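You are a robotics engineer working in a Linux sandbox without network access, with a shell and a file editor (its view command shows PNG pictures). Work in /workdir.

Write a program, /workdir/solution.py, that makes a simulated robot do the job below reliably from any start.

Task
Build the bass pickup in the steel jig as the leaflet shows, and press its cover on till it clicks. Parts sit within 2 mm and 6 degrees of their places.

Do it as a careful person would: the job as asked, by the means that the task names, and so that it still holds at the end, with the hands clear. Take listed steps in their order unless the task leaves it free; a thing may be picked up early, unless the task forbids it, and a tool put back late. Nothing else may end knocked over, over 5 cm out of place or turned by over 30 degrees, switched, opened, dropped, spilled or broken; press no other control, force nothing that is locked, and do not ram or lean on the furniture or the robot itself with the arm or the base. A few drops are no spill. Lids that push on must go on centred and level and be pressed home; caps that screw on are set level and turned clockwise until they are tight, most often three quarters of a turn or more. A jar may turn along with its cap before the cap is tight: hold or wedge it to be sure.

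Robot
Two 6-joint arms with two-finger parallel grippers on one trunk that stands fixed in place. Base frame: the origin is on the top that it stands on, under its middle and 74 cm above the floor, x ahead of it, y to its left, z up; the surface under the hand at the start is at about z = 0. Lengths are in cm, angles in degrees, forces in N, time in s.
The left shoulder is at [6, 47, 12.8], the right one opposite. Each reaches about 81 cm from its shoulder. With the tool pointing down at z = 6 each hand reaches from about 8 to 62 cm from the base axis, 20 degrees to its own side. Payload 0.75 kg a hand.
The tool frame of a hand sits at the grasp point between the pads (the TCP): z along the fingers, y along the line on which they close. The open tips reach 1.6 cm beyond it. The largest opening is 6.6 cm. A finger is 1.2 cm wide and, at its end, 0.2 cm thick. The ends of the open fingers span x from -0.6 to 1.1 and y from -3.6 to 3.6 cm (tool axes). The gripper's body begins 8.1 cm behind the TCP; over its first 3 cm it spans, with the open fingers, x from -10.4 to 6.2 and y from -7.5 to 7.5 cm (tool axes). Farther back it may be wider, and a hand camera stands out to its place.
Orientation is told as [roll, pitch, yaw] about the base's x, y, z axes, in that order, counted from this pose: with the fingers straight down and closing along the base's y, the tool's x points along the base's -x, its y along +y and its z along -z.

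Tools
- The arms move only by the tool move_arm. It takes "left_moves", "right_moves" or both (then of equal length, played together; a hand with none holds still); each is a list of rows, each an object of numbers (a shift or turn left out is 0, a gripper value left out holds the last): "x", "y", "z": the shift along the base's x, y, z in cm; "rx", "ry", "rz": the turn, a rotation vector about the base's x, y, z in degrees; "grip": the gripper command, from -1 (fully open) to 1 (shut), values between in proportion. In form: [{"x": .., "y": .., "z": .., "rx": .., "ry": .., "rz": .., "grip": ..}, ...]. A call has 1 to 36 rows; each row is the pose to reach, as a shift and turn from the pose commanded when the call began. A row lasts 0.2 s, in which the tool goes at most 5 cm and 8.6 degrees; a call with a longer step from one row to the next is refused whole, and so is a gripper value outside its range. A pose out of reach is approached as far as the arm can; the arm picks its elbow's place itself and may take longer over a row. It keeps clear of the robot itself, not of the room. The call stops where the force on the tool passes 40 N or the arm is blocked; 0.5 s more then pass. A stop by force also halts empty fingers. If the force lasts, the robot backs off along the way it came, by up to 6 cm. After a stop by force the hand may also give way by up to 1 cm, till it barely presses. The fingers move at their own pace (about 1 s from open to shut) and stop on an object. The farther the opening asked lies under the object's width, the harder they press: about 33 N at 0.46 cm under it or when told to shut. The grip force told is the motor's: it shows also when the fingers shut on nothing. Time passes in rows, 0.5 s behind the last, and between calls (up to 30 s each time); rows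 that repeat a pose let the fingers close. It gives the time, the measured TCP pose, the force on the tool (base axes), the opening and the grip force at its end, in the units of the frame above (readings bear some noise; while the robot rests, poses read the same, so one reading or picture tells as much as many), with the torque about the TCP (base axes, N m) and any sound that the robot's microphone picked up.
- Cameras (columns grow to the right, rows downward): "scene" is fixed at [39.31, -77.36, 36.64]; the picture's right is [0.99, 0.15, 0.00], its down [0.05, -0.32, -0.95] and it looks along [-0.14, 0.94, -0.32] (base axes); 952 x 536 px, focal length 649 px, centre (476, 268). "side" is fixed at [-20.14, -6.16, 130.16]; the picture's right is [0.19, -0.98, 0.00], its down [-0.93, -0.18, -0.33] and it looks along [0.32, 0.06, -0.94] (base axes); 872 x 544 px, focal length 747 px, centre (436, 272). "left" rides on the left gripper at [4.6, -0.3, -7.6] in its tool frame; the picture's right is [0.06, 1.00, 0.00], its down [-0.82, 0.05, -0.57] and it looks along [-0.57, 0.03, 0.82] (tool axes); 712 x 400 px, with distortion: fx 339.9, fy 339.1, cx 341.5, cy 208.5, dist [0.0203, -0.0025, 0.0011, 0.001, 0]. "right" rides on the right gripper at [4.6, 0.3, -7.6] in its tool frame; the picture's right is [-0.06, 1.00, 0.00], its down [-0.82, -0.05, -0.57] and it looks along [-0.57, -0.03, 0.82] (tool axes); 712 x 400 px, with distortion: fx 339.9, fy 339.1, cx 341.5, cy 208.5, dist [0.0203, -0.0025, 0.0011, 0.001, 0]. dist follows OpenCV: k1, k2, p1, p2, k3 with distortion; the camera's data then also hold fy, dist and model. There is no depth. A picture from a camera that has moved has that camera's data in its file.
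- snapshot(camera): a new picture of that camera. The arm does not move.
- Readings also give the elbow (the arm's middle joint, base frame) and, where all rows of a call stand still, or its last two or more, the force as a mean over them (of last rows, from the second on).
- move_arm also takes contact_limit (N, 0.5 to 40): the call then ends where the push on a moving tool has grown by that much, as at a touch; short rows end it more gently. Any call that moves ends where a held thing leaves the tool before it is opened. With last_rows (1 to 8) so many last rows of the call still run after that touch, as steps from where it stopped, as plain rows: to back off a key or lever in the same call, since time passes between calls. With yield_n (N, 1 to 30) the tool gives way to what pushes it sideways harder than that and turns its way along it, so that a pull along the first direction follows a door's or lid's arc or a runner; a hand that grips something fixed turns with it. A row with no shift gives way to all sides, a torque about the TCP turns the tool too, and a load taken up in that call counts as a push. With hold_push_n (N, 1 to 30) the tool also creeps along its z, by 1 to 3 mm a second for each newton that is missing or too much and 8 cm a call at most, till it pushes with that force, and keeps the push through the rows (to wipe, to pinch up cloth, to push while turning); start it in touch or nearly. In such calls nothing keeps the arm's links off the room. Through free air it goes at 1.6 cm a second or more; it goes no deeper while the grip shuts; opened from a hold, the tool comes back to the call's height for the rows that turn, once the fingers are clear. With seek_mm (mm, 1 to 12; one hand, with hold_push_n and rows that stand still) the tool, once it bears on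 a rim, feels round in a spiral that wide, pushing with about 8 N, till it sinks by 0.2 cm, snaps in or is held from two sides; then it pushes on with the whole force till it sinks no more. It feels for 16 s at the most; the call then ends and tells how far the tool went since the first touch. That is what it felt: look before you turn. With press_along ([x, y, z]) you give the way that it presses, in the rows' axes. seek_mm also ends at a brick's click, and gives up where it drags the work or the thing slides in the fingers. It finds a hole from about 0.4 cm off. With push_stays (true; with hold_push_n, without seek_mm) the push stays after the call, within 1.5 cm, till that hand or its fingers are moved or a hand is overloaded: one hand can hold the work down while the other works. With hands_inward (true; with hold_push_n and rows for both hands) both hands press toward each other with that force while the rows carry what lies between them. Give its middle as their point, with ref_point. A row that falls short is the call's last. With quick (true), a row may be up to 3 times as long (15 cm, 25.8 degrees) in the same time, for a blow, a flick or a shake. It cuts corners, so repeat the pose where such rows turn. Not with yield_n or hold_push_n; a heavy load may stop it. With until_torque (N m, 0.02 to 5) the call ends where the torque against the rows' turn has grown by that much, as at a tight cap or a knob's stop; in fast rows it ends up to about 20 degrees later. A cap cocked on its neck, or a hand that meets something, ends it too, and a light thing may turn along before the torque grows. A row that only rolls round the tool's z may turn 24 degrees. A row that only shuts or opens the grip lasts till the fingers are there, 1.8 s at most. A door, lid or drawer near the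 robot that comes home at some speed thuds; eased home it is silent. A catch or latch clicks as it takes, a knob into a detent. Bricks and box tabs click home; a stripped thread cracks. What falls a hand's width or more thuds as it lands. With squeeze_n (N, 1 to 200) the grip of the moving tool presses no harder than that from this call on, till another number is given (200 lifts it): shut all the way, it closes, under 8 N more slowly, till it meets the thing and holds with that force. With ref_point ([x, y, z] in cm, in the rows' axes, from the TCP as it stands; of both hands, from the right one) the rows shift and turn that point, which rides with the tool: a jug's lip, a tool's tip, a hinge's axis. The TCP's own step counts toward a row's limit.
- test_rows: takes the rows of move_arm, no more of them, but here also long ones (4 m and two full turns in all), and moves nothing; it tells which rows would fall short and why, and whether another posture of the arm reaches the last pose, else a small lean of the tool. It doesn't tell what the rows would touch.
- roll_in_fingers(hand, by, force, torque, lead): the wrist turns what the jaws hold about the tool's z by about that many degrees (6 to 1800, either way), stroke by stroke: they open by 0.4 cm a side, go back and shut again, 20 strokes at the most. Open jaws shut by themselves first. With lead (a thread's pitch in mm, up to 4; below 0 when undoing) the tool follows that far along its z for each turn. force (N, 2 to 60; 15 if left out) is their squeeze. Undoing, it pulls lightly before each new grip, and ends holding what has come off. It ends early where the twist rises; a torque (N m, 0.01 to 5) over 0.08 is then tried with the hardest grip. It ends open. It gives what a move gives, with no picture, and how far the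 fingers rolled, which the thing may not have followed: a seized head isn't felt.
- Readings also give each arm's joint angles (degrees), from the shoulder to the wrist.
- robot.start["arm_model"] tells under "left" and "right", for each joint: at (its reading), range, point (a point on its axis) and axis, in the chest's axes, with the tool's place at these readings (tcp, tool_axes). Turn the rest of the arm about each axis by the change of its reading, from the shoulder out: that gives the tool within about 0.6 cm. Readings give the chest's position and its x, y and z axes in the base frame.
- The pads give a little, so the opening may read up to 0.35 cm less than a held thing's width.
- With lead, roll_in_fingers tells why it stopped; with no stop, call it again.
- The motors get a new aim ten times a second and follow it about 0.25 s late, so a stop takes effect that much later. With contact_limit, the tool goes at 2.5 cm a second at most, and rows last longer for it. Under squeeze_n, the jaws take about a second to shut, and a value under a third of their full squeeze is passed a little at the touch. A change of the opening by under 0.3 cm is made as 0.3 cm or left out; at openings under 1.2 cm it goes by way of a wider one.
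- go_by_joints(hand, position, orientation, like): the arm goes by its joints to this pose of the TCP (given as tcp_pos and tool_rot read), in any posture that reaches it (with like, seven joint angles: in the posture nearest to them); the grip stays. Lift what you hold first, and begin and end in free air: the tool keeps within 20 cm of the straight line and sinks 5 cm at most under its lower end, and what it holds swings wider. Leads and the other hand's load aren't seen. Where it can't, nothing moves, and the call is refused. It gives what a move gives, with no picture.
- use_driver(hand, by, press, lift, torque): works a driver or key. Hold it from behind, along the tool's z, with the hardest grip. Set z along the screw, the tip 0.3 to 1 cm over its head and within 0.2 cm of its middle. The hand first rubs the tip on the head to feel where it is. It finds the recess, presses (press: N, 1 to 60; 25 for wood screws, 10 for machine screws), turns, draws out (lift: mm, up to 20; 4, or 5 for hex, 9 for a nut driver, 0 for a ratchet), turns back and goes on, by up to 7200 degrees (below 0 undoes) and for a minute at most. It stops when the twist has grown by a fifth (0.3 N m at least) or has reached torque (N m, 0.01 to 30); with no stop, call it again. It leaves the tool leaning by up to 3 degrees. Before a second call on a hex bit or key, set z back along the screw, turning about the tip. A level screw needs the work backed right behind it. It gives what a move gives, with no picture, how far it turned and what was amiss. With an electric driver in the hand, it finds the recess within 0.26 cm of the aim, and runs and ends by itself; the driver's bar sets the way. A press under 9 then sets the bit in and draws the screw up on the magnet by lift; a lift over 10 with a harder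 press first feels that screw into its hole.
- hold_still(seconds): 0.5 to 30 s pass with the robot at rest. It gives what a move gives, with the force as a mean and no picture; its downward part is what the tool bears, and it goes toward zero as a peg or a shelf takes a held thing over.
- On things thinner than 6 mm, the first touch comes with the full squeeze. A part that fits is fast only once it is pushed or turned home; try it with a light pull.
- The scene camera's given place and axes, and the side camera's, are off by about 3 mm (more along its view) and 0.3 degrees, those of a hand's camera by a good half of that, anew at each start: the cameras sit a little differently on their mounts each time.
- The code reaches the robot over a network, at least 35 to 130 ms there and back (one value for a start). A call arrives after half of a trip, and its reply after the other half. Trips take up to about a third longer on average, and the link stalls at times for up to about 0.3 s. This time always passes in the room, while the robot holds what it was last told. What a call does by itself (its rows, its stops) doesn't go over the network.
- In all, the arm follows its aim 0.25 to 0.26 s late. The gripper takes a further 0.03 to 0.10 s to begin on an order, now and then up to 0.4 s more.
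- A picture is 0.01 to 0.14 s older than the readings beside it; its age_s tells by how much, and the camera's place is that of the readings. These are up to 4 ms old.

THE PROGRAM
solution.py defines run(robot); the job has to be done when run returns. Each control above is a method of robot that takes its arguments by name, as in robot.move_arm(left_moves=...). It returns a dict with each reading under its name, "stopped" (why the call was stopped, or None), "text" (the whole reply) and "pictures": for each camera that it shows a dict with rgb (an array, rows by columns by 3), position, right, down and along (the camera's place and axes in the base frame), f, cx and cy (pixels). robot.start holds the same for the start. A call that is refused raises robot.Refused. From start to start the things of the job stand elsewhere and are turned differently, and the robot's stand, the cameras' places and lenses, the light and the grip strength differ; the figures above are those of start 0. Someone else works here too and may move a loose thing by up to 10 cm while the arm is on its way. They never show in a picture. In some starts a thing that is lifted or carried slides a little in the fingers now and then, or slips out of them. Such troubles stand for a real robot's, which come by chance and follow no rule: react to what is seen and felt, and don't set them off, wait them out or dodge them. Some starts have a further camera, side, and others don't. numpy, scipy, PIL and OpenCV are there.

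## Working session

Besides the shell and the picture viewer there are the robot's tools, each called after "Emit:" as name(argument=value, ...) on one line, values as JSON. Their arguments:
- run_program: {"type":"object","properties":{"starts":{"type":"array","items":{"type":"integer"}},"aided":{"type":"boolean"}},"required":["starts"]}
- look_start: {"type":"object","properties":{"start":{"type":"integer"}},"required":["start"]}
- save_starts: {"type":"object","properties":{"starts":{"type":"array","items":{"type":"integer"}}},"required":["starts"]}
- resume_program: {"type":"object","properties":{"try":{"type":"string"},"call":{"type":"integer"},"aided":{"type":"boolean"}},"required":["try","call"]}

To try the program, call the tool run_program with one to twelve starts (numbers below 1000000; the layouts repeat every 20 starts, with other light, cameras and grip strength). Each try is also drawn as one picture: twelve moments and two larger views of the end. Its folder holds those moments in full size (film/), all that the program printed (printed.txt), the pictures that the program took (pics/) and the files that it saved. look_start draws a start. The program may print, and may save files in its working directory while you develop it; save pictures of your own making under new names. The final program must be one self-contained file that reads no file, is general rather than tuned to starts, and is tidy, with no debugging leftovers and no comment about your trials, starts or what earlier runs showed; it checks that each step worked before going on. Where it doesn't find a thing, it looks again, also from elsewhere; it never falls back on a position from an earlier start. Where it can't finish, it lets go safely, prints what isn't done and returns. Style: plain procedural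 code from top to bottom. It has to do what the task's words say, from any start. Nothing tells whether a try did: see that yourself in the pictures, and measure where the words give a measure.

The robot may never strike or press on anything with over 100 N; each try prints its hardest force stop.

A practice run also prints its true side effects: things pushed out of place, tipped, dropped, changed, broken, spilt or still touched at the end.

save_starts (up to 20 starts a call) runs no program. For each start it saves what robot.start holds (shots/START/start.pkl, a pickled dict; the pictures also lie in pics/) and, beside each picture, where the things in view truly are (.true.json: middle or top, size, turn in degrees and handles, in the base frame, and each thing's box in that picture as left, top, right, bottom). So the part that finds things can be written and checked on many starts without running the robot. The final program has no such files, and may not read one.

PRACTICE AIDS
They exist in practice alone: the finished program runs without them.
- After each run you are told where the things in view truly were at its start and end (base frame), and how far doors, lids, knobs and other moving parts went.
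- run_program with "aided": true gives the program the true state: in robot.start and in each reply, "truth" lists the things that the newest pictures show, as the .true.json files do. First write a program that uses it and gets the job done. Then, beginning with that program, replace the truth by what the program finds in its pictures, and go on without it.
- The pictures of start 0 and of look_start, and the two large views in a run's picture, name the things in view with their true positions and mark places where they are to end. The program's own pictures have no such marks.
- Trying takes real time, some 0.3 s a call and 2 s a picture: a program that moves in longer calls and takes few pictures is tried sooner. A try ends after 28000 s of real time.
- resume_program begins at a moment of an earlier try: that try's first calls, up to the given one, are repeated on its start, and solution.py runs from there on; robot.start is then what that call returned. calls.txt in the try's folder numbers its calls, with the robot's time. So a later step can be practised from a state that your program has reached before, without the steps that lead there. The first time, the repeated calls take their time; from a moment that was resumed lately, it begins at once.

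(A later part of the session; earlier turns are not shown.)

View /workdir/tmp/v.png

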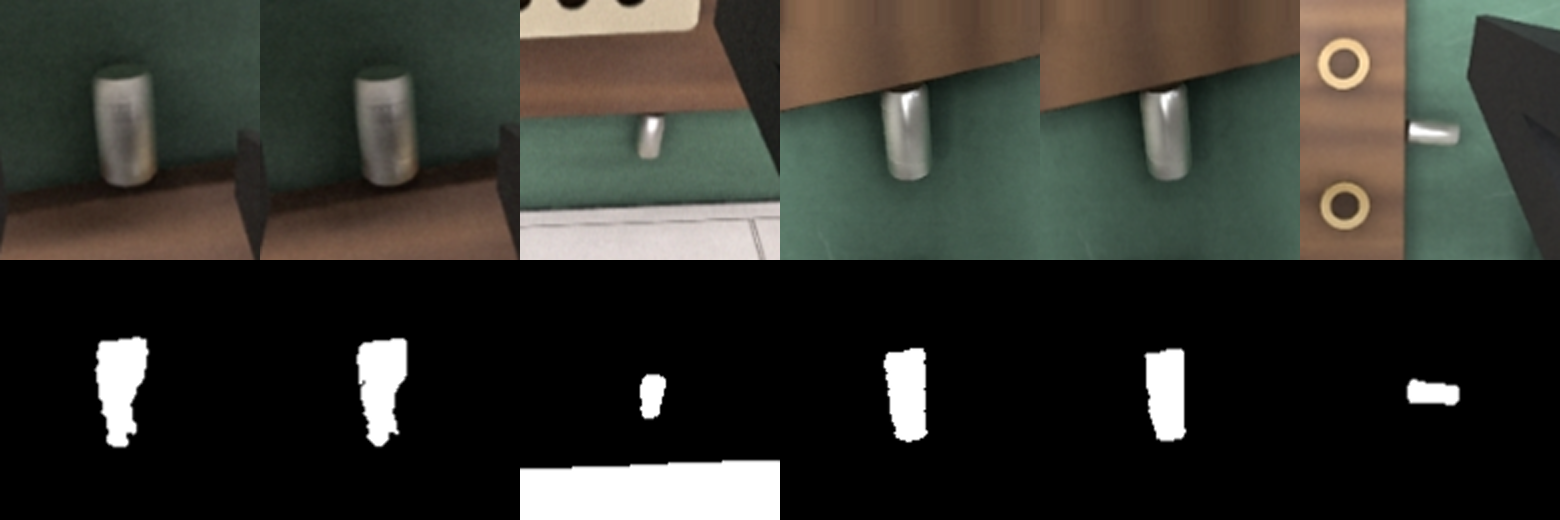

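```bash
cd /workdir; ls; wc -l parts/*.py; cat parts/p1*.py parts/p2*.py
```

```text
__pycache__
ba.py
build.py
dbg.py
dev.py
dev_wrapper.py
e1.py
e2.py
e3.py
e4.py
e5.py
ed.py
ev.py
exp1.py
harness.py
kin.py
kin0.py
lf.sh
lg.py
models.py
mont.py
mot.py
parts
parts_c5
parts_c8
parts_old
pics
plot.py
prog.py
runs
shots
solution.py
st.py
start0
sv.py
t1.py
t10.py
t11.py
t12.py
t13.py
t14.py
t15.py
t16.py
t17.py
t18.py
t19.py
t2.py
t20.py
t21.py
t22.py
t23.py
t24.py
t25.py
t26.py
t27.py
t28.py
t29.py
t3.py
t30.py
t31.py
t32.py
t33.py
t34.py
t35.py
t36.py
t37.py
t38.py
t39.py
t4.py
t40.py
t41.py
t42.py
t43.py
t44.py
t45.py
t46.py
t47.py
t48.py
t49.py
t5.py
t50.py
t51.py
t52.py
t53.py
t54.py
t6.py
t7.py
t8.py
t9.py
tmp
vis.py
x_dip.py
  185 parts/p1_geometry.py
  194 parts/p2_motion.py
  307 parts/p3_vision.py
  275 parts/p4_finder.py
  233 parts/p5_planning.py
   97 parts/p6_survey.py
  527 parts/p7_build.py
 1818 total
"""Builds the bass pickup in its jig: base plate, two bars, two coils, eight poles, cover.

Lengths are in cm. A pose is a 4 x 4 matrix. A part's frame sits in the middle of its
underside, with x along its length and z up.
"""
import cv2
import numpy as np
from scipy.spatial.transform import Rotation

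SIDE = {"left": 1, "right": -1}
TOOL_DOWN = np.diag([-1.0, 1.0, -1.0, 1.0])
UPPER_ARM, FOREARM, HAND, ELBOW_SET = 30.594, 30.0, 20.0, 11.31

state = {}
arms = {}


class Trouble(Exception):
    """A step did not go as planned."""


# ---------------------------------------------------------------- poses

def turn(axis, degrees):
    """Poses turned about axis 0, 1 or 2."""
    angle = np.radians(degrees)
    pose = np.tile(np.eye(4), np.shape(angle) + (1, 1))
    i, j = (axis + 1) % 3, (axis + 2) % 3
    pose[..., i, i] = pose[..., j, j] = np.cos(angle)
    pose[..., j, i] = np.sin(angle)
    pose[..., i, j] = -np.sin(angle)
    return pose


def shift(x=0.0, y=0.0, z=0.0):
    offset = np.stack(np.broadcast_arrays(x, y, z), -1)
    pose = np.tile(np.eye(4), offset.shape[:-1] + (1, 1))
    pose[..., :3, 3] = offset
    return pose


def invert(pose):
    return np.linalg.inv(pose)


def apply(pose, points):
    return np.asarray(points) @ np.swapaxes(pose[..., :3, :3], -1, -2) + pose[..., None, :3, 3]


def from_twist(twist):
    """The pose for a shift and a rotation vector (radians)."""
    pose = shift(*twist[:3])
    pose[:3, :3] = cv2.Rodrigues(np.array(twist[3:], float))[0]
    return pose


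def to_twist(pose):
    return np.concatenate([pose[..., :3, 3], Rotation.from_matrix(pose[..., :3, :3]).as_rotvec()], -1)


def heading(pose):
    return np.degrees(np.arctan2(pose[1, 0], pose[0, 0]))


def tilt(pose):
    return np.degrees(np.arccos(np.clip(pose[..., 2, 2], -1, 1)))


def unit(vector):
    return vector / (np.linalg.norm(vector, axis=-1, keepdims=True) + 1e-12)


def grid(*axes):
    return [a.ravel() for a in np.meshgrid(*axes, indexing="ij")]


# ---------------------------------------------------------------- arm model

def shoulder(hand):
    return shift(6, 47 * SIDE[hand], 12.8)


def forward(hand, q):
    """The tool pose that six joint angles give on an ideal arm."""
    q, sign = np.moveaxis(q, -1, 0), -SIDE[hand]
    return (shoulder(hand) @ turn(2, sign * q[0]) @ turn(1, q[1] + ELBOW_SET) @ shift(z=UPPER_ARM)
            @ turn(1, q[2] - ELBOW_SET) @ shift(z=FOREARM) @ turn(2, sign * q[3]) @ turn(1, q[4])
            @ turn(2, sign * q[5]) @ shift(z=HAND))


def backward(hand, tool):
    """The joint angles of an ideal arm for a tool pose."""
    x, y, z = np.moveaxis(tool[..., :3, 3] - HAND * tool[..., :3, 2] - shoulder(hand)[:3, 3], -1, 0)
    bend = np.arccos(np.clip((x * x + y * y + z * z - UPPER_ARM ** 2 - FOREARM ** 2)
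                             / (2 * UPPER_ARM * FOREARM), -1, 1))
    lean = np.arctan2(np.hypot(x, y), z) - np.arctan2(FOREARM * np.sin(bend), UPPER_ARM + FOREARM * np.cos(bend))
    waist, lean, bend = np.degrees([np.arctan2(y, x), lean, bend])
    wrist = turn(1, -lean - bend) @ turn(2, -waist) @ tool
    roll, spin = np.degrees([np.arctan2(wrist[..., 1, 2], wrist[..., 0, 2]),
                             np.arctan2(wrist[..., 2, 1], -wrist[..., 2, 0])])
    sign = -SIDE[hand]
    return np.stack([sign * waist, lean - ELBOW_SET, bend + ELBOW_SET, sign * roll, tilt(wrist), sign * spin], -1)


def weight_load(q):
    """How hard the arm's own weight loads the shoulder and the elbow (about 1 at work)."""
    elbow = np.sin(np.radians(q[..., 1] + q[..., 2]))
    return np.stack([0.92 * np.sin(np.radians(q[..., 1] + ELBOW_SET)) + 0.6 * elbow, elbow], -1)


# What is unknown about each arm, with its likely size: six joint offsets and the bending of
# two joints (degrees), then the twists of the arm's foot and of its camera.
ARM_DOUBT = np.array([2, 1, 1, 3, 2, 4, 0.5, 0.5,
                      0.15, 0.15, 0.15, 0.002, 0.002, 0.002,
                      0.2, 0.2, 0.35, 0.004, 0.004, 0.004])


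def joint_error(q, errors):
    error = errors[:6] + np.zeros_like(q)
    error[..., 1:3] += errors[6:8] * (weight_load(q) - 1)
    return error


def foot_error(hand, errors):
    return shoulder(hand) @ from_twist(errors[8:14]) @ invert(shoulder(hand))


def tool_pose(hand, q, errors=None):
    """Where the tool truly is when the joints read q."""
    errors = arms[hand]["errors"] if errors is None else errors
    return foot_error(hand, errors) @ forward(hand, q + joint_error(q, errors))


def joints_for(hand, tool):
    """What the joints read when the tool truly is at this pose."""
    errors = arms[hand]["errors"]
    q = backward(hand, invert(foot_error(hand, errors)) @ tool)
    return q - joint_error(q - errors[:6], errors)


def camera_mount(hand, errors=None):
    errors = arms[hand]["errors"] if errors is None else errors
    return arms[hand]["mount"] @ from_twist(errors[14:])


def camera_pose(view):
    return tool_pose(view["hand"], view["q"]) @ camera_mount(view["hand"])


def jig_pose(place=None):
    x, y, yaw = state["jig"] if place is None else place
    return shift(x, y) @ turn(2, yaw)


def sighting_misses(values):
    """How far each sighting is, in its own doubt, from what a guess of the jig's place and the arms' errors gives."""
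    misses = []
    for hand, errors in zip(SIDE, values[3:].reshape(2, -1)):
        to_camera = invert(camera_mount(hand, errors))
        for seen, weight in arms[hand]["finger sightings"]:
            misses.append(weight @ to_twist(invert(seen) @ to_camera))
        if arms[hand]["jig sightings"]:
            q, seen, weight = (np.array(column) for column in zip(*arms[hand]["jig sightings"]))
            expected = to_camera @ invert(tool_pose(hand, q, errors)) @ jig_pose(values[:3])
            misses.append((weight @ to_twist(invert(seen) @ expected)[..., None])[..., 0])
    return np.vstack(misses)


def calibrate():
    """Updates the jig's place and the errors of both arms, trusting a sighting the less the worse it fits."""
    values = np.concatenate([state["jig"]] + [arms[hand]["errors"] for hand in SIDE])
    scale = np.concatenate([[30, 30, 100], ARM_DOUBT, ARM_DOUBT])
    for _ in range(2):
        misses = sighting_misses(values).ravel()
        slope = np.array([sighting_misses(values + step).ravel() - misses for step in np.diag(scale * 1e-5)]) / 1e-5
        astray, step = np.append([0, 0, 0], values[3:]) / scale, np.zeros(len(values))
        for _ in range(6):
            trust = np.repeat((1 + np.square(misses - step @ slope).reshape(-1, 6).sum(1) / 40) ** -0.5, 6)
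            step = np.linalg.solve(slope * trust @ slope.T + np.eye(len(values)), slope * trust @ misses + astray)
        values = values - scale * step
    state["jig"] = values[:3]
    for hand, errors in zip(SIDE, values[3:].reshape(2, -1)):
        arms[hand]["errors"] = errors


# ---------------------------------------------------------------- motion

WIDEST = 6.6
SHOULDER, ELBOW = 1, 2
JOINT_LOW = np.array([-65, -90, 24, -150, 12, -172])
JOINT_HIGH = np.array([76.4, 66, 170, 150, 123, 172])
FARTHEST_LOW, FARTHEST_HIGH = JOINT_LOW - 4, JOINT_HIGH + [0.4, 2, 4, 4, 2, 2]


def read_pose(hand):
    reply = state["reply"]
    pose = shift(*reply[hand + "_tcp_pos"])
    pose[:3, :3] = Rotation.from_euler("xyz", reply[hand + "_tool_rot"], degrees=True).as_matrix()
    return pose @ TOOL_DOWN


def read_joints(hand):
    return backward(hand, read_pose(hand))


def read_opening(hand):
    return state["reply"][hand + "_gripper_width"]


def tool_now(hand):
    return tool_pose(hand, read_joints(hand))


def slack(q):
    """The command lead that just bears the arm's weight, and the further lead that friction takes up."""
    load = weight_load(q)[0]
    return np.array([0, -0.95 * load, -0.4, 0, 0, 0]), np.array([0.03, 0.45 + 0.5 * abs(load), 0.12, 0, 0, 0])


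def as_row(start, pose):
    step = np.concatenate([pose[:3, 3] - start[:3, 3], np.degrees(to_twist(pose @ invert(start))[3:])])
    return dict(zip(("x", "y", "z", "rx", "ry", "rz"), map(float, step)))


def set_command(hand, q):
    """Commands the arm outright to q, close to where it stands, after which its commanded pose is known."""
    robot, pose = state["robot"], forward(hand, q)
    angles = Rotation.from_matrix((pose @ TOOL_DOWN)[:3, :3]).as_euler("xyz", degrees=True)
    try:
        state["reply"] = robot.go_by_joints(hand=hand, position=pose[:3, 3].tolist(), orientation=angles.tolist())
    except robot.Refused as refusal:
        print(refusal)
    arms[hand].update(command=q, lead=np.zeros(6), way=np.zeros(6))


def back_off(hand):
    """Lifts the hand a little after a call that left its commanded pose unknown."""
    state["reply"] = state["robot"].move_arm(**{hand + "_moves": [{"z": z} for z in (1.0, 2.5, 4.0, 4.0)]})
    q = np.clip(read_joints(hand), JOINT_LOW, JOINT_HIGH - 1)
    set_command(hand, q + slack(q)[0])


def send(hand, commands, opening=None, **options):
    """Plays joint commands as rows of tool poses."""
    arm, poses = arms[hand], []
    start, last = forward(hand, arm["command"]), arm["command"]
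    for command in commands:
        path = forward(hand, np.linspace(last, command, 13))
        step = np.linalg.norm(to_twist(invert(path[:-1]) @ path[1:]).reshape(-1, 2, 3), axis=2)
        count = int(12 * (step / [4.5, 0.125]).max()) + 1
        poses += list(forward(hand, np.linspace(last, command, count + 1)[1:]))
        last = command
    while poses:
        rows = []
        for pose in poses[:36]:
            row = as_row(start, pose)
            if np.linalg.norm([row["rx"], row["ry"], row["rz"]]) > 80:
                break
            rows.append(row if opening is None else dict(row, grip=float(1 - 2 * min(opening, WIDEST) / WIDEST)))
        reply = state["reply"] = state["robot"].move_arm(**{hand + "_moves": rows}, **options)
        start, poses = poses[len(rows) - 1], poses[len(rows):]
        if reply["stopped"] or "out of reach" in reply["text"] or \
                np.linalg.norm(read_pose(hand)[:3, 3] - start[:3, 3]) > 4:
            arm["refused"].append(read_joints(hand))
            back_off(hand)
            raise Trouble("the %s arm was stopped: %s" % (hand, reply["stopped"] or "it fell short"))
    arm["command"] = last


def follow(hand, path, opening=None, learn=0.5):
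    """Moves through joint readings, leading each joint by its sag and friction.

    The move ends with a small shake of the shoulder's command, which lets the joints come to
    rest close to their aim. What they still miss is added to the lead.
    """
    arm, last, commands = arms[hand], read_joints(hand), []
    for q in path:
        arm["way"] = np.where(abs(q - last) > 0.02, np.sign(q - last), arm["way"] * [1, 0, 1, 1, 1, 1])
        sag, friction = slack(q)
        way = arm["way"][1]
        lead = sag + arm["lead"] + arm["way"] * friction + [0, arm["shoulder lead"][way], 0, 0, 0, 0]
        if way and not commands:
            commands.append(last + lead)
        commands.append(q + lead)
        last = q
    rest, shake = commands[-1].copy(), np.array([0, 0.4, 0, 0, 0, 0])
    rest[1] = last[1] + sag[1]
    commands = commands + commands[-1:] if way else commands[:-1]
    send(hand, commands + [rest - shake, rest + shake, rest], opening)
    miss = learn * np.clip(last - read_joints(hand), -0.5, 0.5)
    arm["lead"] = np.clip(arm["lead"] + miss * [1, 0, 1, 1, 1, 1], -0.8, 0.8)
    if way:
        arm["shoulder lead"][way] = np.clip(arm["shoulder lead"][way] + miss[1], -1, 1)


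def reachable(q):
    return np.all((q > FARTHEST_LOW) & (q < FARTHEST_HIGH), -1)


def glide(hand, goal, opening=None, pace=1.5, learn=0.5):
    """Moves the tool along a straight line and slows down toward its end."""
    start = tool_now(hand)
    twist = to_twist(invert(start) @ goal)
    count = int(max(np.linalg.norm(twist[:3]) / pace, np.linalg.norm(twist[3:]) / 0.08)) + 2
    shares = 1 - (1 - np.arange(1, count + 1) / count) ** 1.6
    path = joints_for(hand, np.array([start @ from_twist(twist * share) for share in shares]))
    if not reachable(path[-1]):
        raise Trouble("the %s arm cannot reach there" % hand)
    follow(hand, np.clip(path, FARTHEST_LOW, FARTHEST_HIGH), opening, learn)


def gap(tools, tool, point):
    """How far a point that rides with the tool, and the tool's turn, are from where other poses put them."""
    return np.concatenate([((tools - tool) @ np.append(point, 1))[..., :3], to_twist(tools @ invert(tool))[..., 3:]], -1)


def joint_step(hand, goal, point, still=()):
    """The turns of all but some still joints that bring a point of the tool to where the goal pose puts it."""
    q, weight = read_joints(hand), np.array([1, 1, 0.6, 2, 2, 4])
    tool, moves = tool_pose(hand, q), np.delete(np.eye(6), still, 0)
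    slope = gap(tool_pose(hand, q + 0.01 * moves), tool, point) / 0.01 * weight
    return np.linalg.lstsq(slope.T, gap(goal, tool, point) * weight, rcond=None)[0] @ moves


def creep(hand, step, rows=1, learn=0):
    """Turns the joints by a small step, keeping the lead that they have now."""
    q, arm = read_joints(hand), arms[hand]
    sag, friction = slack(q)
    arm["lead"] = np.clip((arm["command"] - q - sag - arm["way"] * friction) * [1, 0, 1, 1, 1, 1], -0.8, 0.8)
    follow(hand, np.minimum(np.linspace(q, q + step, rows + 1)[1:], FARTHEST_HIGH), learn=learn)


def settle(hand, goal, point, across, upright, tries=2):
    """Creeps until a point that rides with the tool is where the goal pose puts it.

    Small errors are left to the light joints, since the shoulder sticks. Returns the miss.
    """
    for attempt in range(tries + 1):
        miss = gap(goal, tool_now(hand), point)
        if attempt == tries or (np.hypot(*miss[:2]) + 3 * max(abs(miss[5]) - 0.004, 0) < across
                                and abs(miss[2]) < upright and np.hypot(*miss[3:5]) < 0.025):
            return miss
        step = joint_step(hand, goal, point)
        if abs(step[SHOULDER]) < 0.3:
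            step = joint_step(hand, goal, point, [SHOULDER]) * (0.6 if np.linalg.norm(miss[:3]) < 0.12 else 0.8)
        creep(hand, np.clip(step, -3, 3), learn=0.5 if step[SHOULDER] else 0)


def dip(hand, goal, learn=0.0):
    """Lowers the tool straight down to a pose, with each joint led by what it needs while it slides that way."""
    arm, depth = arms[hand], max(tool_now(hand)[2, 3] - goal[2, 3], 0)
    path = joints_for(hand, shift(z=np.linspace(depth, 0, int(depth / 0.25) + 2)) @ goal)
    if not reachable(path[-1]):
        raise Trouble("the %s arm cannot reach there" % hand)
    sag, friction = slack(path[-1])
    arm["way"] = np.sign(path[-1] - read_joints(hand))
    lead = sag + friction * [arm["way"][0], 1, 1, 0, 0, 0] + arm["dip lead"]
    send(hand, [*path, path[-1]] + lead)
    arm["dip lead"] = np.clip(arm["dip lead"] + learn * np.clip(path[-1] - read_joints(hand), -0.4, 0.4), -0.8, 0.8)


def set_opening(hand, opening, rows=4, **options):
    send(hand, [arms[hand]["command"]] * rows, opening, **options)


def wake(robot):
    state.clear()
    state.update(robot=robot, reply=robot.start, working="left", things=[], built=[], boards=[], offset=np.eye(4),
                 leaflet=(MAP_X[-1], MAP_Y[0], MAP_Y[-1]))
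    for hand in SIDE:
        arms[hand] = {"errors": np.zeros(len(ARM_DOUBT)), "shoulder lead": {-1: -0.2, 0: 0.0, 1: -0.1},
                      "dip lead": np.array([0, -0.14, 0.33, 0.07, -0.21, -0.08]),
                      "mount": invert(read_pose(hand)) @ picture_pose(robot.start["pictures"][hand]),
                      "finger sightings": [], "jig sightings": [], "refused": [], "table tone": np.array([-0.24, -0.2, 4.7])}
    for hand in SIDE:
        q = read_joints(hand)
        set_command(hand, q + slack(q)[0])
```

```bash
cd /workdir; cat parts/p3*.py
```

```text
# ---------------------------------------------------------------- edge models
# An edge point is a row of position, direction, shade and side. Outlines run anticlockwise.
# The shade tells which side of the edge is darker, the side from where alone it shows.

INSIDE, OUTSIDE = 1, -1


def edge_line(start, end, count, shade=0, side=0):
    start, end = np.array(start, float), np.array(end, float)
    share = (np.arange(count)[:, None] + 0.5) / count
    return np.c_[start + (end - start) * share, np.tile([*unit(end - start), shade, side], (count, 1))]


def edge_sides(x, y, z, half_x, half_y, count, shade=0, side=0):
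    return np.vstack([edge_line([x - sign * half_x, y - sign * half_y, z], [x + sign * half_x, y - sign * half_y, z],
                                count, shade, side) for sign in (1, -1)])


def edge_ends(x, y, z, half_x, half_y, count, shade=0, side=0):
    return np.vstack([edge_line([x + sign * half_x, y - sign * half_y, z], [x + sign * half_x, y + sign * half_y, z],
                                count, shade, side) for sign in (1, -1)])


def edge_rectangle(z, half_x, half_y, corner, spacing=0.45, shade=0, side=0):
    return np.vstack([edge_sides(0, 0, z, half_x - corner, half_y, int(2 * half_x / spacing) + 2, shade, side),
                      edge_ends(0, 0, z, half_x, half_y - corner, int(2 * half_y / spacing) + 2, shade, side)])


def edge_circle(x, y, z, radius, count, shade=0, side=0):
    angle = np.arange(count) * 2 * np.pi / count
    return np.c_[x + radius * np.cos(angle), y + radius * np.sin(angle), np.full(count, z),
                 -np.sin(angle), np.cos(angle), np.tile([0, shade, side], (count, 1))]


def block(x, y, half_x, half_y, bottom, top):
    return [x - half_x, y - half_y, bottom, x + half_x, y + half_y, top]


def model(edges, blocks, slips=()):
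    """A shape: its edges, the blocks that hide edges, and the shifts by which a fit of it may go astray."""
    return {"edges": np.vstack(edges), "blocks": np.array(blocks, float).reshape(-1, 6), "slips": slips}


def lengthwise(*steps):
    return shift(np.outer(steps, [1, -1]).ravel())


ROWS = (1.175, -1.175)
HOLES = (-2.7, -0.9, 0.9, 2.7)
PINS = (-4.05, 4.05)
FLOOR, DECK, LEDGE = 0.27, 0.65, 1.05
SIZE = {"jig": (14.4, 9.0, 2.0), "plate": (9.2, 4.6, LEDGE), "bar": (6.0, 1.2, 0.8), "coil": (9.0, 2.2, 1.3),
        "pole": (0.95, 0.95, 1.8), "lying pole": (1.8, 0.95, 0.95), "cover": (9.7, 5.1, 2.3)}
MODELS = {
    "jig": model([edge_rectangle(2, 7.2, 4.49, 0.4, 0.6), edge_rectangle(2, 4.745, 2.447, 0.2, shade=INSIDE)],
                 [block(0, 0, 7.2, 4.5, 0, 1.7)]),
    "plate": model([edge_ends(0, 0, LEDGE, 4.6, 2.05, 12), edge_sides(0, 0, DECK, 3.2, 2.3, 18),
                    edge_ends(0, 0, LEDGE, 3.42, 2.05, 16, INSIDE), edge_ends(0, 0, DECK, 3.42, 2.05, 10, OUTSIDE, INSIDE),
                    edge_rectangle(0, 4.6, 2.3, 0.3, 0.9, side=OUTSIDE)]
                   + [edge_sides(x, 0, LEDGE, 0.35, 2.3, 4) for x in (-4.0, 4.0)]
                   + [edge_ends(0, y, DECK - 0.07, 3.035, 0.5, 4, INSIDE, INSIDE) for y in ROWS]
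                   + [edge_ends(0, y, FLOOR, 3.035, 0.5, 4, OUTSIDE, INSIDE) for y in ROWS]
                   + [edge_sides(0, y, FLOOR, 2.8, 0.63, 10, OUTSIDE, INSIDE) for y in ROWS]
                   + [edge_sides(0, y, DECK, 2.8, 0.725, 10, INSIDE) for y in ROWS]
                   + [edge_circle(x, y, LEDGE, 0.15, 20, INSIDE, OUTSIDE) for x in PINS for y in ROWS],
                   [block(0, 0, 4.6, 2.3, 0, FLOOR), block(0, 0, 4.6, 0.44, 0, DECK)]
                   + [block(0, y, 4.6, 0.195, 0, DECK) for y in (-2.105, 2.105)]
                   + [block(x, 0, 0.59, 2.3, 0, LEDGE) for x in (-4.01, 4.01)]
                   + [block(x, y, 0.15, 0.15, 0, 1.8) for x in PINS for y in ROWS], lengthwise(0.2, 0.6, 1.2)),
    "bar": model([edge_sides(0, 0, 0.8, 2.8, 0.6, 18), edge_ends(0, 0, 0.8, 3, 0.5, 7),
                  edge_rectangle(0, 3, 0.6, 0.1, side=OUTSIDE)], [block(0, 0, 3, 0.6, 0, 0.8)],
                 lengthwise(0.2, 0.4, 0.6, 0.8, 1.0, 1.2)),
    "coil": model([edge_sides(0, 0, 1.27, 3.9, 1.097, 20), edge_ends(0, 0, 1.27, 4.5, 0.55, 7),
                   edge_rectangle(0, 4.5, 1.1, 0.55, 0.9, side=OUTSIDE)]
                  + [edge_circle(x, 0, 1.3, 0.57, 14, INSIDE, OUTSIDE) for x in HOLES]
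                  + [edge_circle(x, 0, 1.22, 0.49, 12, INSIDE, INSIDE) for x in HOLES]
                  + [edge_circle(x, 0, 1.3, 0.182, 8) for x in PINS],
                  [block(0, 0, 4.5, 1.1, 0, 1.2)], lengthwise(0.2, 0.4, 0.9, 1.8)),
    "pole": model([edge_circle(0, 0, 1.8, 0.41, 24)], [block(0, 0, 0.42, 0.42, 0, 1.8)]),
    "lying pole": model([np.zeros((36, 8))], [block(0, 0, 0.9, 0.475, 0, 0.95)]),
    "cover": model([edge_rectangle(2.3, 4.85, 2.55, 0.35), edge_rectangle(0, 4.85, 2.55, 0.35, 0.7, side=OUTSIDE)]
                   + [edge_circle(x, y, 2.3, 0.535, 12, INSIDE) for x in HOLES for y in ROWS],
                   [block(0, 0, 4.85, 2.55, 0, 2.3)], lengthwise(0.2, 1.8)),
}
POLE_TOP = model([edge_circle(0, 0, 1.8, 0.41, 32), edge_circle(0, 0, 1.735, 0.475, 24, side=INSIDE)], [])
HELD_POLE = model([POLE_TOP["edges"], edge_circle(0, 0, 0.065, 0.475, 40, side=OUTSIDE)]
                  + [edge_line([0, y, 0.15], [0, y, 0.9], 4) for y in (-0.475, 0.475)], [])

# The corners of a fingertip and the ways in which the finger's edges run up from them, in the
# tool frame, for the finger on the +y side of a shut gripper.
TIP_FRONT, TIP_BACK = np.array([0.84, 0.0, 1.6]), np.array([-0.125, 0.0, 1.6])
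UP_FRONT, UP_BACK = np.array([0.205, 0.416, -1.0]), np.array([-0.348, 0.093, -1.0])
TIP_THICKNESS = np.array([0.0, 0.296, 0.0])
PINCH = (TIP_FRONT + TIP_BACK) / 2


def on_finger(points, opening, side):
    return (np.asarray(points) + [0, opening / 2, 0]) * [1, side, 1]


def finger_model(opening):
    lines = ((TIP_FRONT + TIP_THICKNESS + 3 * UP_FRONT, TIP_FRONT + TIP_THICKNESS + 0.3 * UP_FRONT, 14),
             (0.85 * TIP_FRONT + 0.15 * TIP_BACK, 0.15 * TIP_FRONT + 0.85 * TIP_BACK, 8),
             (TIP_BACK + 0.3 * UP_BACK, TIP_BACK + 3 * UP_BACK, 14))
    return model([edge_line(*on_finger(ends, opening, side), count, side)
                  for *ends, count in lines for side in (1, -1)], [])


def block_corners(box):
    return np.stack(grid(box[[0, 3]], box[[1, 4]], box[[2, 5]]), 1)


# ---------------------------------------------------------------- pictures

def picture_pose(picture):
    pose = shift(*picture["position"])
    left, _, right = np.linalg.svd(np.c_[picture["right"], picture["down"], picture["along"]])
    pose[:3, :3] = left @ right
    return pose


def project(view, points):
    """The pixels of points given in the camera's frame."""
    depth = np.maximum(points[..., 2], 0.3)
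    x, y = points[..., 0] / depth, points[..., 1] / depth
    k1, k2, p1, p2, k3 = view["dist"]
    r = np.minimum(x * x + y * y, 3)
    grow = 1 + r * (k1 + r * (k2 + r * k3))
    return np.stack([x * grow + 2 * p1 * x * y + p2 * (r + 2 * x * x),
                     y * grow + p1 * (r + 2 * y * y) + 2 * p2 * x * y], -1) * view["focal"] + view["centre"]


def without(view, outlines, margin):
    """The view with the hulls of some point sets (in the camera's frame) masked out."""
    covered = np.zeros_like(view["free"])
    for points in outlines:
        cv2.fillConvexPoly(covered, cv2.convexHull(np.round(project(view, points)).astype(np.int32)), 1)
    covered = cv2.dilate(covered, cv2.getStructuringElement(cv2.MORPH_ELLIPSE, (2 * margin + 1,) * 2))
    return dict(view, free=view["free"] & (1 - covered))


def make_view(hand, picture):
    opening, image = read_opening(hand), picture["rgb"].astype(np.float32)
    smooth = cv2.blur(image, (1, 3))
    view = {"hand": hand, "q": read_joints(hand), "opening": opening, "image": image, "cache": {},
            "grain": np.median(np.linalg.norm(smooth[:, 2:] - smooth[:, :-2], axis=2)),
            "focal": np.array([picture["f"], picture.get("fy", picture["f"])]),
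            "centre": np.array([picture["cx"], picture["cy"]]), "dist": picture.get("dist", np.zeros(5)),
            "free": np.ones(picture["rgb"].shape[:2], np.uint8)}
    blade = [TIP_FRONT, TIP_BACK, TIP_FRONT + TIP_THICKNESS, TIP_FRONT + TIP_THICKNESS + 6 * UP_FRONT,
             TIP_BACK + 7 * UP_BACK, TIP_FRONT + 7 * UP_FRONT * [1, 0.22, 1]]
    carriage = [[2.8, 0.55, -4.5], [2.8, 3.2, -4.5], [2.0, 0.45, -3.6], [0.5, 0.6, -6.5], [0.5, 3.2, -6.5]]
    to_camera = invert(camera_mount(hand))
    return without(view, [apply(to_camera, on_finger(points, opening, side))
                          for points in (blade, carriage) for side in (1, -1)], 4)


def look(hand):
    return make_view(hand, state["robot"].snapshot(camera=hand)["pictures"][hand])


def hidden(blocks, points, eye):
    """Which points lie behind one of the blocks, seen from the eye."""
    if not len(blocks):
        return np.zeros(len(points), bool)
    ray = eye - points
    ray = np.where(abs(ray) < 1e-9, 1e-9, ray)
    low, high = (blocks[:, None, :3] + 0.035 - points) / ray, (blocks[:, None, 3:] - 0.035 - points) / ray
    enter, leave = np.minimum(low, high).max(2), np.maximum(low, high).min(2)
    return ((leave > np.maximum(enter, 0)) & (enter < 1)).any(0)


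def lying_outline(eye):
    """The flanks of a lying pole and the upper rims of its ends, seen from the eye."""
    facing = np.arctan2(eye[2] - 0.475, eye[1])
    edges = [edge_line(*([x, 0.46 * np.cos(angle), 0.475 + 0.46 * np.sin(angle)] for x in (-0.7, 0.7)), 9)
             for angle in (facing - 1.54, facing + 1.54)]
    angle = facing + np.linspace(-1.1, 1.1, 9)
    return np.vstack(edges + [np.c_[np.full(9, x), 0.44 * np.cos(angle), 0.475 + 0.44 * np.sin(angle),
                                    np.zeros(9), -np.sin(angle), np.cos(angle), np.zeros((9, 2))] for x in (-0.88, 0.88)])


def edges_in_view(view, shape, pose):
    """The edge points of a shape that face the camera, with their pixels and directions there."""
    edges, eye = shape["edges"], invert(pose)[:3, 3]
    if shape is MODELS["lying pole"]:
        edges = lying_outline(eye)
    else:
        edges = edges[edges[:, 7] * np.cross(edges[:, 3:6], eye - edges[:, :3])[:, 2] >= 0]
        edges = edges[~hidden(shape["blocks"], edges[:, :3], eye)]
    pixels = project(view, apply(pose, edges[:, :3]))
    return edges, pixels, unit(project(view, apply(pose, edges[:, :3] + 0.01 * edges[:, 3:6])) - pixels)


def is_free(view, pixels):
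    height, width = view["free"].shape
    x, y = np.moveaxis(np.round(pixels).astype(int), -1, 0)
    inside = (x > 2) & (x < width - 3) & (y > 2) & (y < height - 3)
    return inside & (view["free"][np.clip(y, 0, height - 1), np.clip(x, 0, width - 1)] > 0)


def measure_edges(view, shape, pose, reach):
    """Looks across each edge of a shape for the picture's edge: points, normals, offsets, contrasts."""
    edges, pixels, along = edges_in_view(view, shape, pose)
    keep = is_free(view, pixels)
    edges, pixels, along = edges[keep], pixels[keep], along[keep]
    normal = np.c_[-along[:, 1], along[:, 0]]
    if not len(edges):
        return edges[:, :3], normal, np.zeros(0), np.zeros(0)
    steps = np.arange(-reach - 1.5, reach + 1.6, 0.5)
    profile = sum(cv2.remap(view["image"], ((pixels + side * along)[:, None] + steps[:, None] * normal[:, None])
                            .astype(np.float32), None, cv2.INTER_CUBIC, borderMode=cv2.BORDER_REPLICATE)
                  for side in (-1, 0, 1)) / 3
    change, steps = profile[:, 3:] - profile[:, :-3], (steps[3:] + steps[:-3]) / 2
    contrast = np.maximum(np.linalg.norm(change, axis=2) - 1.4 * view["grain"], 0) / (profile.mean((1, 2))[:, None] + 30)
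    contrast[edges[:, 6:7] * change.sum(2) < 0] = 0
    middle = contrast[:, 1:-1]
    peaks = (middle >= contrast[:, :-2]) & (middle > contrast[:, 2:]) & (middle > 0.015)
    merit = peaks * np.sqrt(middle) * np.exp(-0.5 * (steps[1:-1] / (0.6 * reach)) ** 2)
    best, index = merit.argmax(1) + 1, np.arange(len(edges))
    before, at, after = (contrast[index, best + k] for k in (-1, 0, 1))
    offset = steps[best] + np.clip(0.25 * (before - after) / np.minimum(before - 2 * at + after, -1e-9), -0.5, 0.5)
    return edges[:, :3], normal, offset, np.where(merit.max(1) > 0, at, 0)


def fit(view, shape, pose, doubt, pivot=(0, 0, 0), reaches=(6, 4, 3, 2, 2)):
    """Fits a shape's pose in the camera's frame to the picture's edges.

    doubt is the likely error of the given pose, as a twist about a pivot in the shape's frame. The result
    tells the pose, how many edge points were in view and which share of them the picture bears out.
    """
    expected, lever = pose, np.eye(6)
    lever[:3, 3:] = np.cross(np.eye(3), pivot).T
    prior = lever.T @ np.diag(1 / np.square(doubt)) @ lever
    for reach in reaches:
        points, normal, offset, contrast = measure_edges(view, shape, pose, reach)
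        seen = apply(pose, points)
        pull = normal * view["focal"] / seen[:, 2:]
        pull = np.c_[pull, -(pull * seen[:, :2]).sum(1) / seen[:, 2]] @ pose[:3, :3]
        slope = np.c_[pull, np.cross(points, pull)]
        step, astray = np.zeros(6), to_twist(invert(expected) @ pose)
        for scale in (0.5 * reach, 0.3 * reach, max(0.2 * reach, 0.5)):
            weight = np.minimum(contrast / 0.15, 1) / (1 + ((offset - slope @ step) / scale) ** 2) ** 2
            knowledge = (slope.T * weight) @ slope + prior
            step = np.linalg.solve(knowledge, slope.T @ (weight * offset) - prior @ astray)
        pose = pose @ from_twist(step)
    agree = np.minimum(contrast / 0.05, 1) * (abs(offset - slope @ step) < 0.8)
    return {"pose": pose, "count": len(points), "share": agree.sum() / max(len(points), 1), "knowledge": knowledge}


def edge_maps(view):
    """How near each pixel is to an edge, for eight directions of the edge."""
    if "edges" not in view["cache"]:
        image = cv2.GaussianBlur(view["image"], (0, 0), 1.0)
        dx, dy = cv2.Sobel(image, -1, 1, 0) / 8, cv2.Sobel(image, -1, 0, 1) / 8
        xx, xy, yy = (dx * dx).sum(2), (dx * dy).sum(2), (dy * dy).sum(2)
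        contrast = np.sqrt(xx + yy) / (cv2.GaussianBlur(image.mean(2), (0, 0), 3) + 30)
        strength, angle = np.clip((contrast - 0.012) / 0.05, 0, 1), 0.5 * np.arctan2(2 * xy, xx - yy)
        view["cache"]["edges"] = np.array([
            cv2.GaussianBlur(cv2.dilate((strength * np.cos(angle - k * np.pi / 8) ** 8).astype(np.float32),
                                        np.ones((3, 3))), (0, 0), 1.2) for k in range(8)])
    return view["cache"]["edges"]


def slide(view, shape, poses, radius, count):
    """Slides each pose across the picture and returns the few that match its edges best."""
    maps, found = edge_maps(view), []
    steps = np.arange(-radius, radius + 1, 2)
    offsets = np.stack(grid(steps, steps), 1)
    for pose in poses:
        _, pixels, along = edges_in_view(view, shape, pose)
        direction = np.round(np.arctan2(-along[:, 0], along[:, 1]) / (np.pi / 8)).astype(int) % 8
        moved = np.round(pixels[:, None] + offsets).astype(int)
        free = is_free(view, moved)
        moved *= free[..., None]
        score = (maps[direction[:, None], moved[..., 1], moved[..., 0]] * free).sum(0) / (free.sum(0) + 0.2 * len(pixels))
        score = score.astype(np.float32).reshape(len(steps), -1)
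        peaks = np.flatnonzero(score == cv2.dilate(score, np.ones((5, 5))))
        for k in peaks[np.argsort(-score.ravel()[peaks])[:2]]:
            sideways = np.append(offsets[k] / view["focal"] * pose[2, 3], 0)
            found.append((score.ravel()[k], shift(*sideways) @ pose))
    return [pose for _, pose in sorted(found, key=lambda entry: -entry[0])[:count]]


def merit(match):
    return match["share"] * match["count"] / (match["count"] + 10)


def unslipped(view, shape, match, doubt, pivot=(0, 0, 0)):
    """A fit, or a clearly better one a little way off: a long shape's sides match wherever its ends are."""
    rivals = [fit(view, shape, match["pose"] @ slip, doubt, pivot, (4, 3, 2, 2)) for slip in shape["slips"]]
    return max([match] + [rival for rival in rivals if merit(rival) > 1.05 * merit(match)], key=merit)


def locate(view, shape, poses, doubt, radius, count=4, pivot=(0, 0, 0)):
    """The best fit of a shape near any of some guessed poses."""
    fits = [fit(view, shape, pose, doubt, pivot, (4, 3, 2, 2)) for pose in slide(view, shape, poses, radius, count)]
    return unslipped(view, shape, max(fits, key=merit), doubt, pivot)


def track(view, shape, poses, doubt, radius, pivot=(0, 0, 0)):
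    """The fit of a shape at the first pose, unless one farther off is clearly better."""
    near = fit(view, shape, poses[0], doubt, pivot)
    far = locate(view, shape, poses, doubt, radius, 3, pivot)
    return far if merit(far) > 1.1 * merit(near) else near
```

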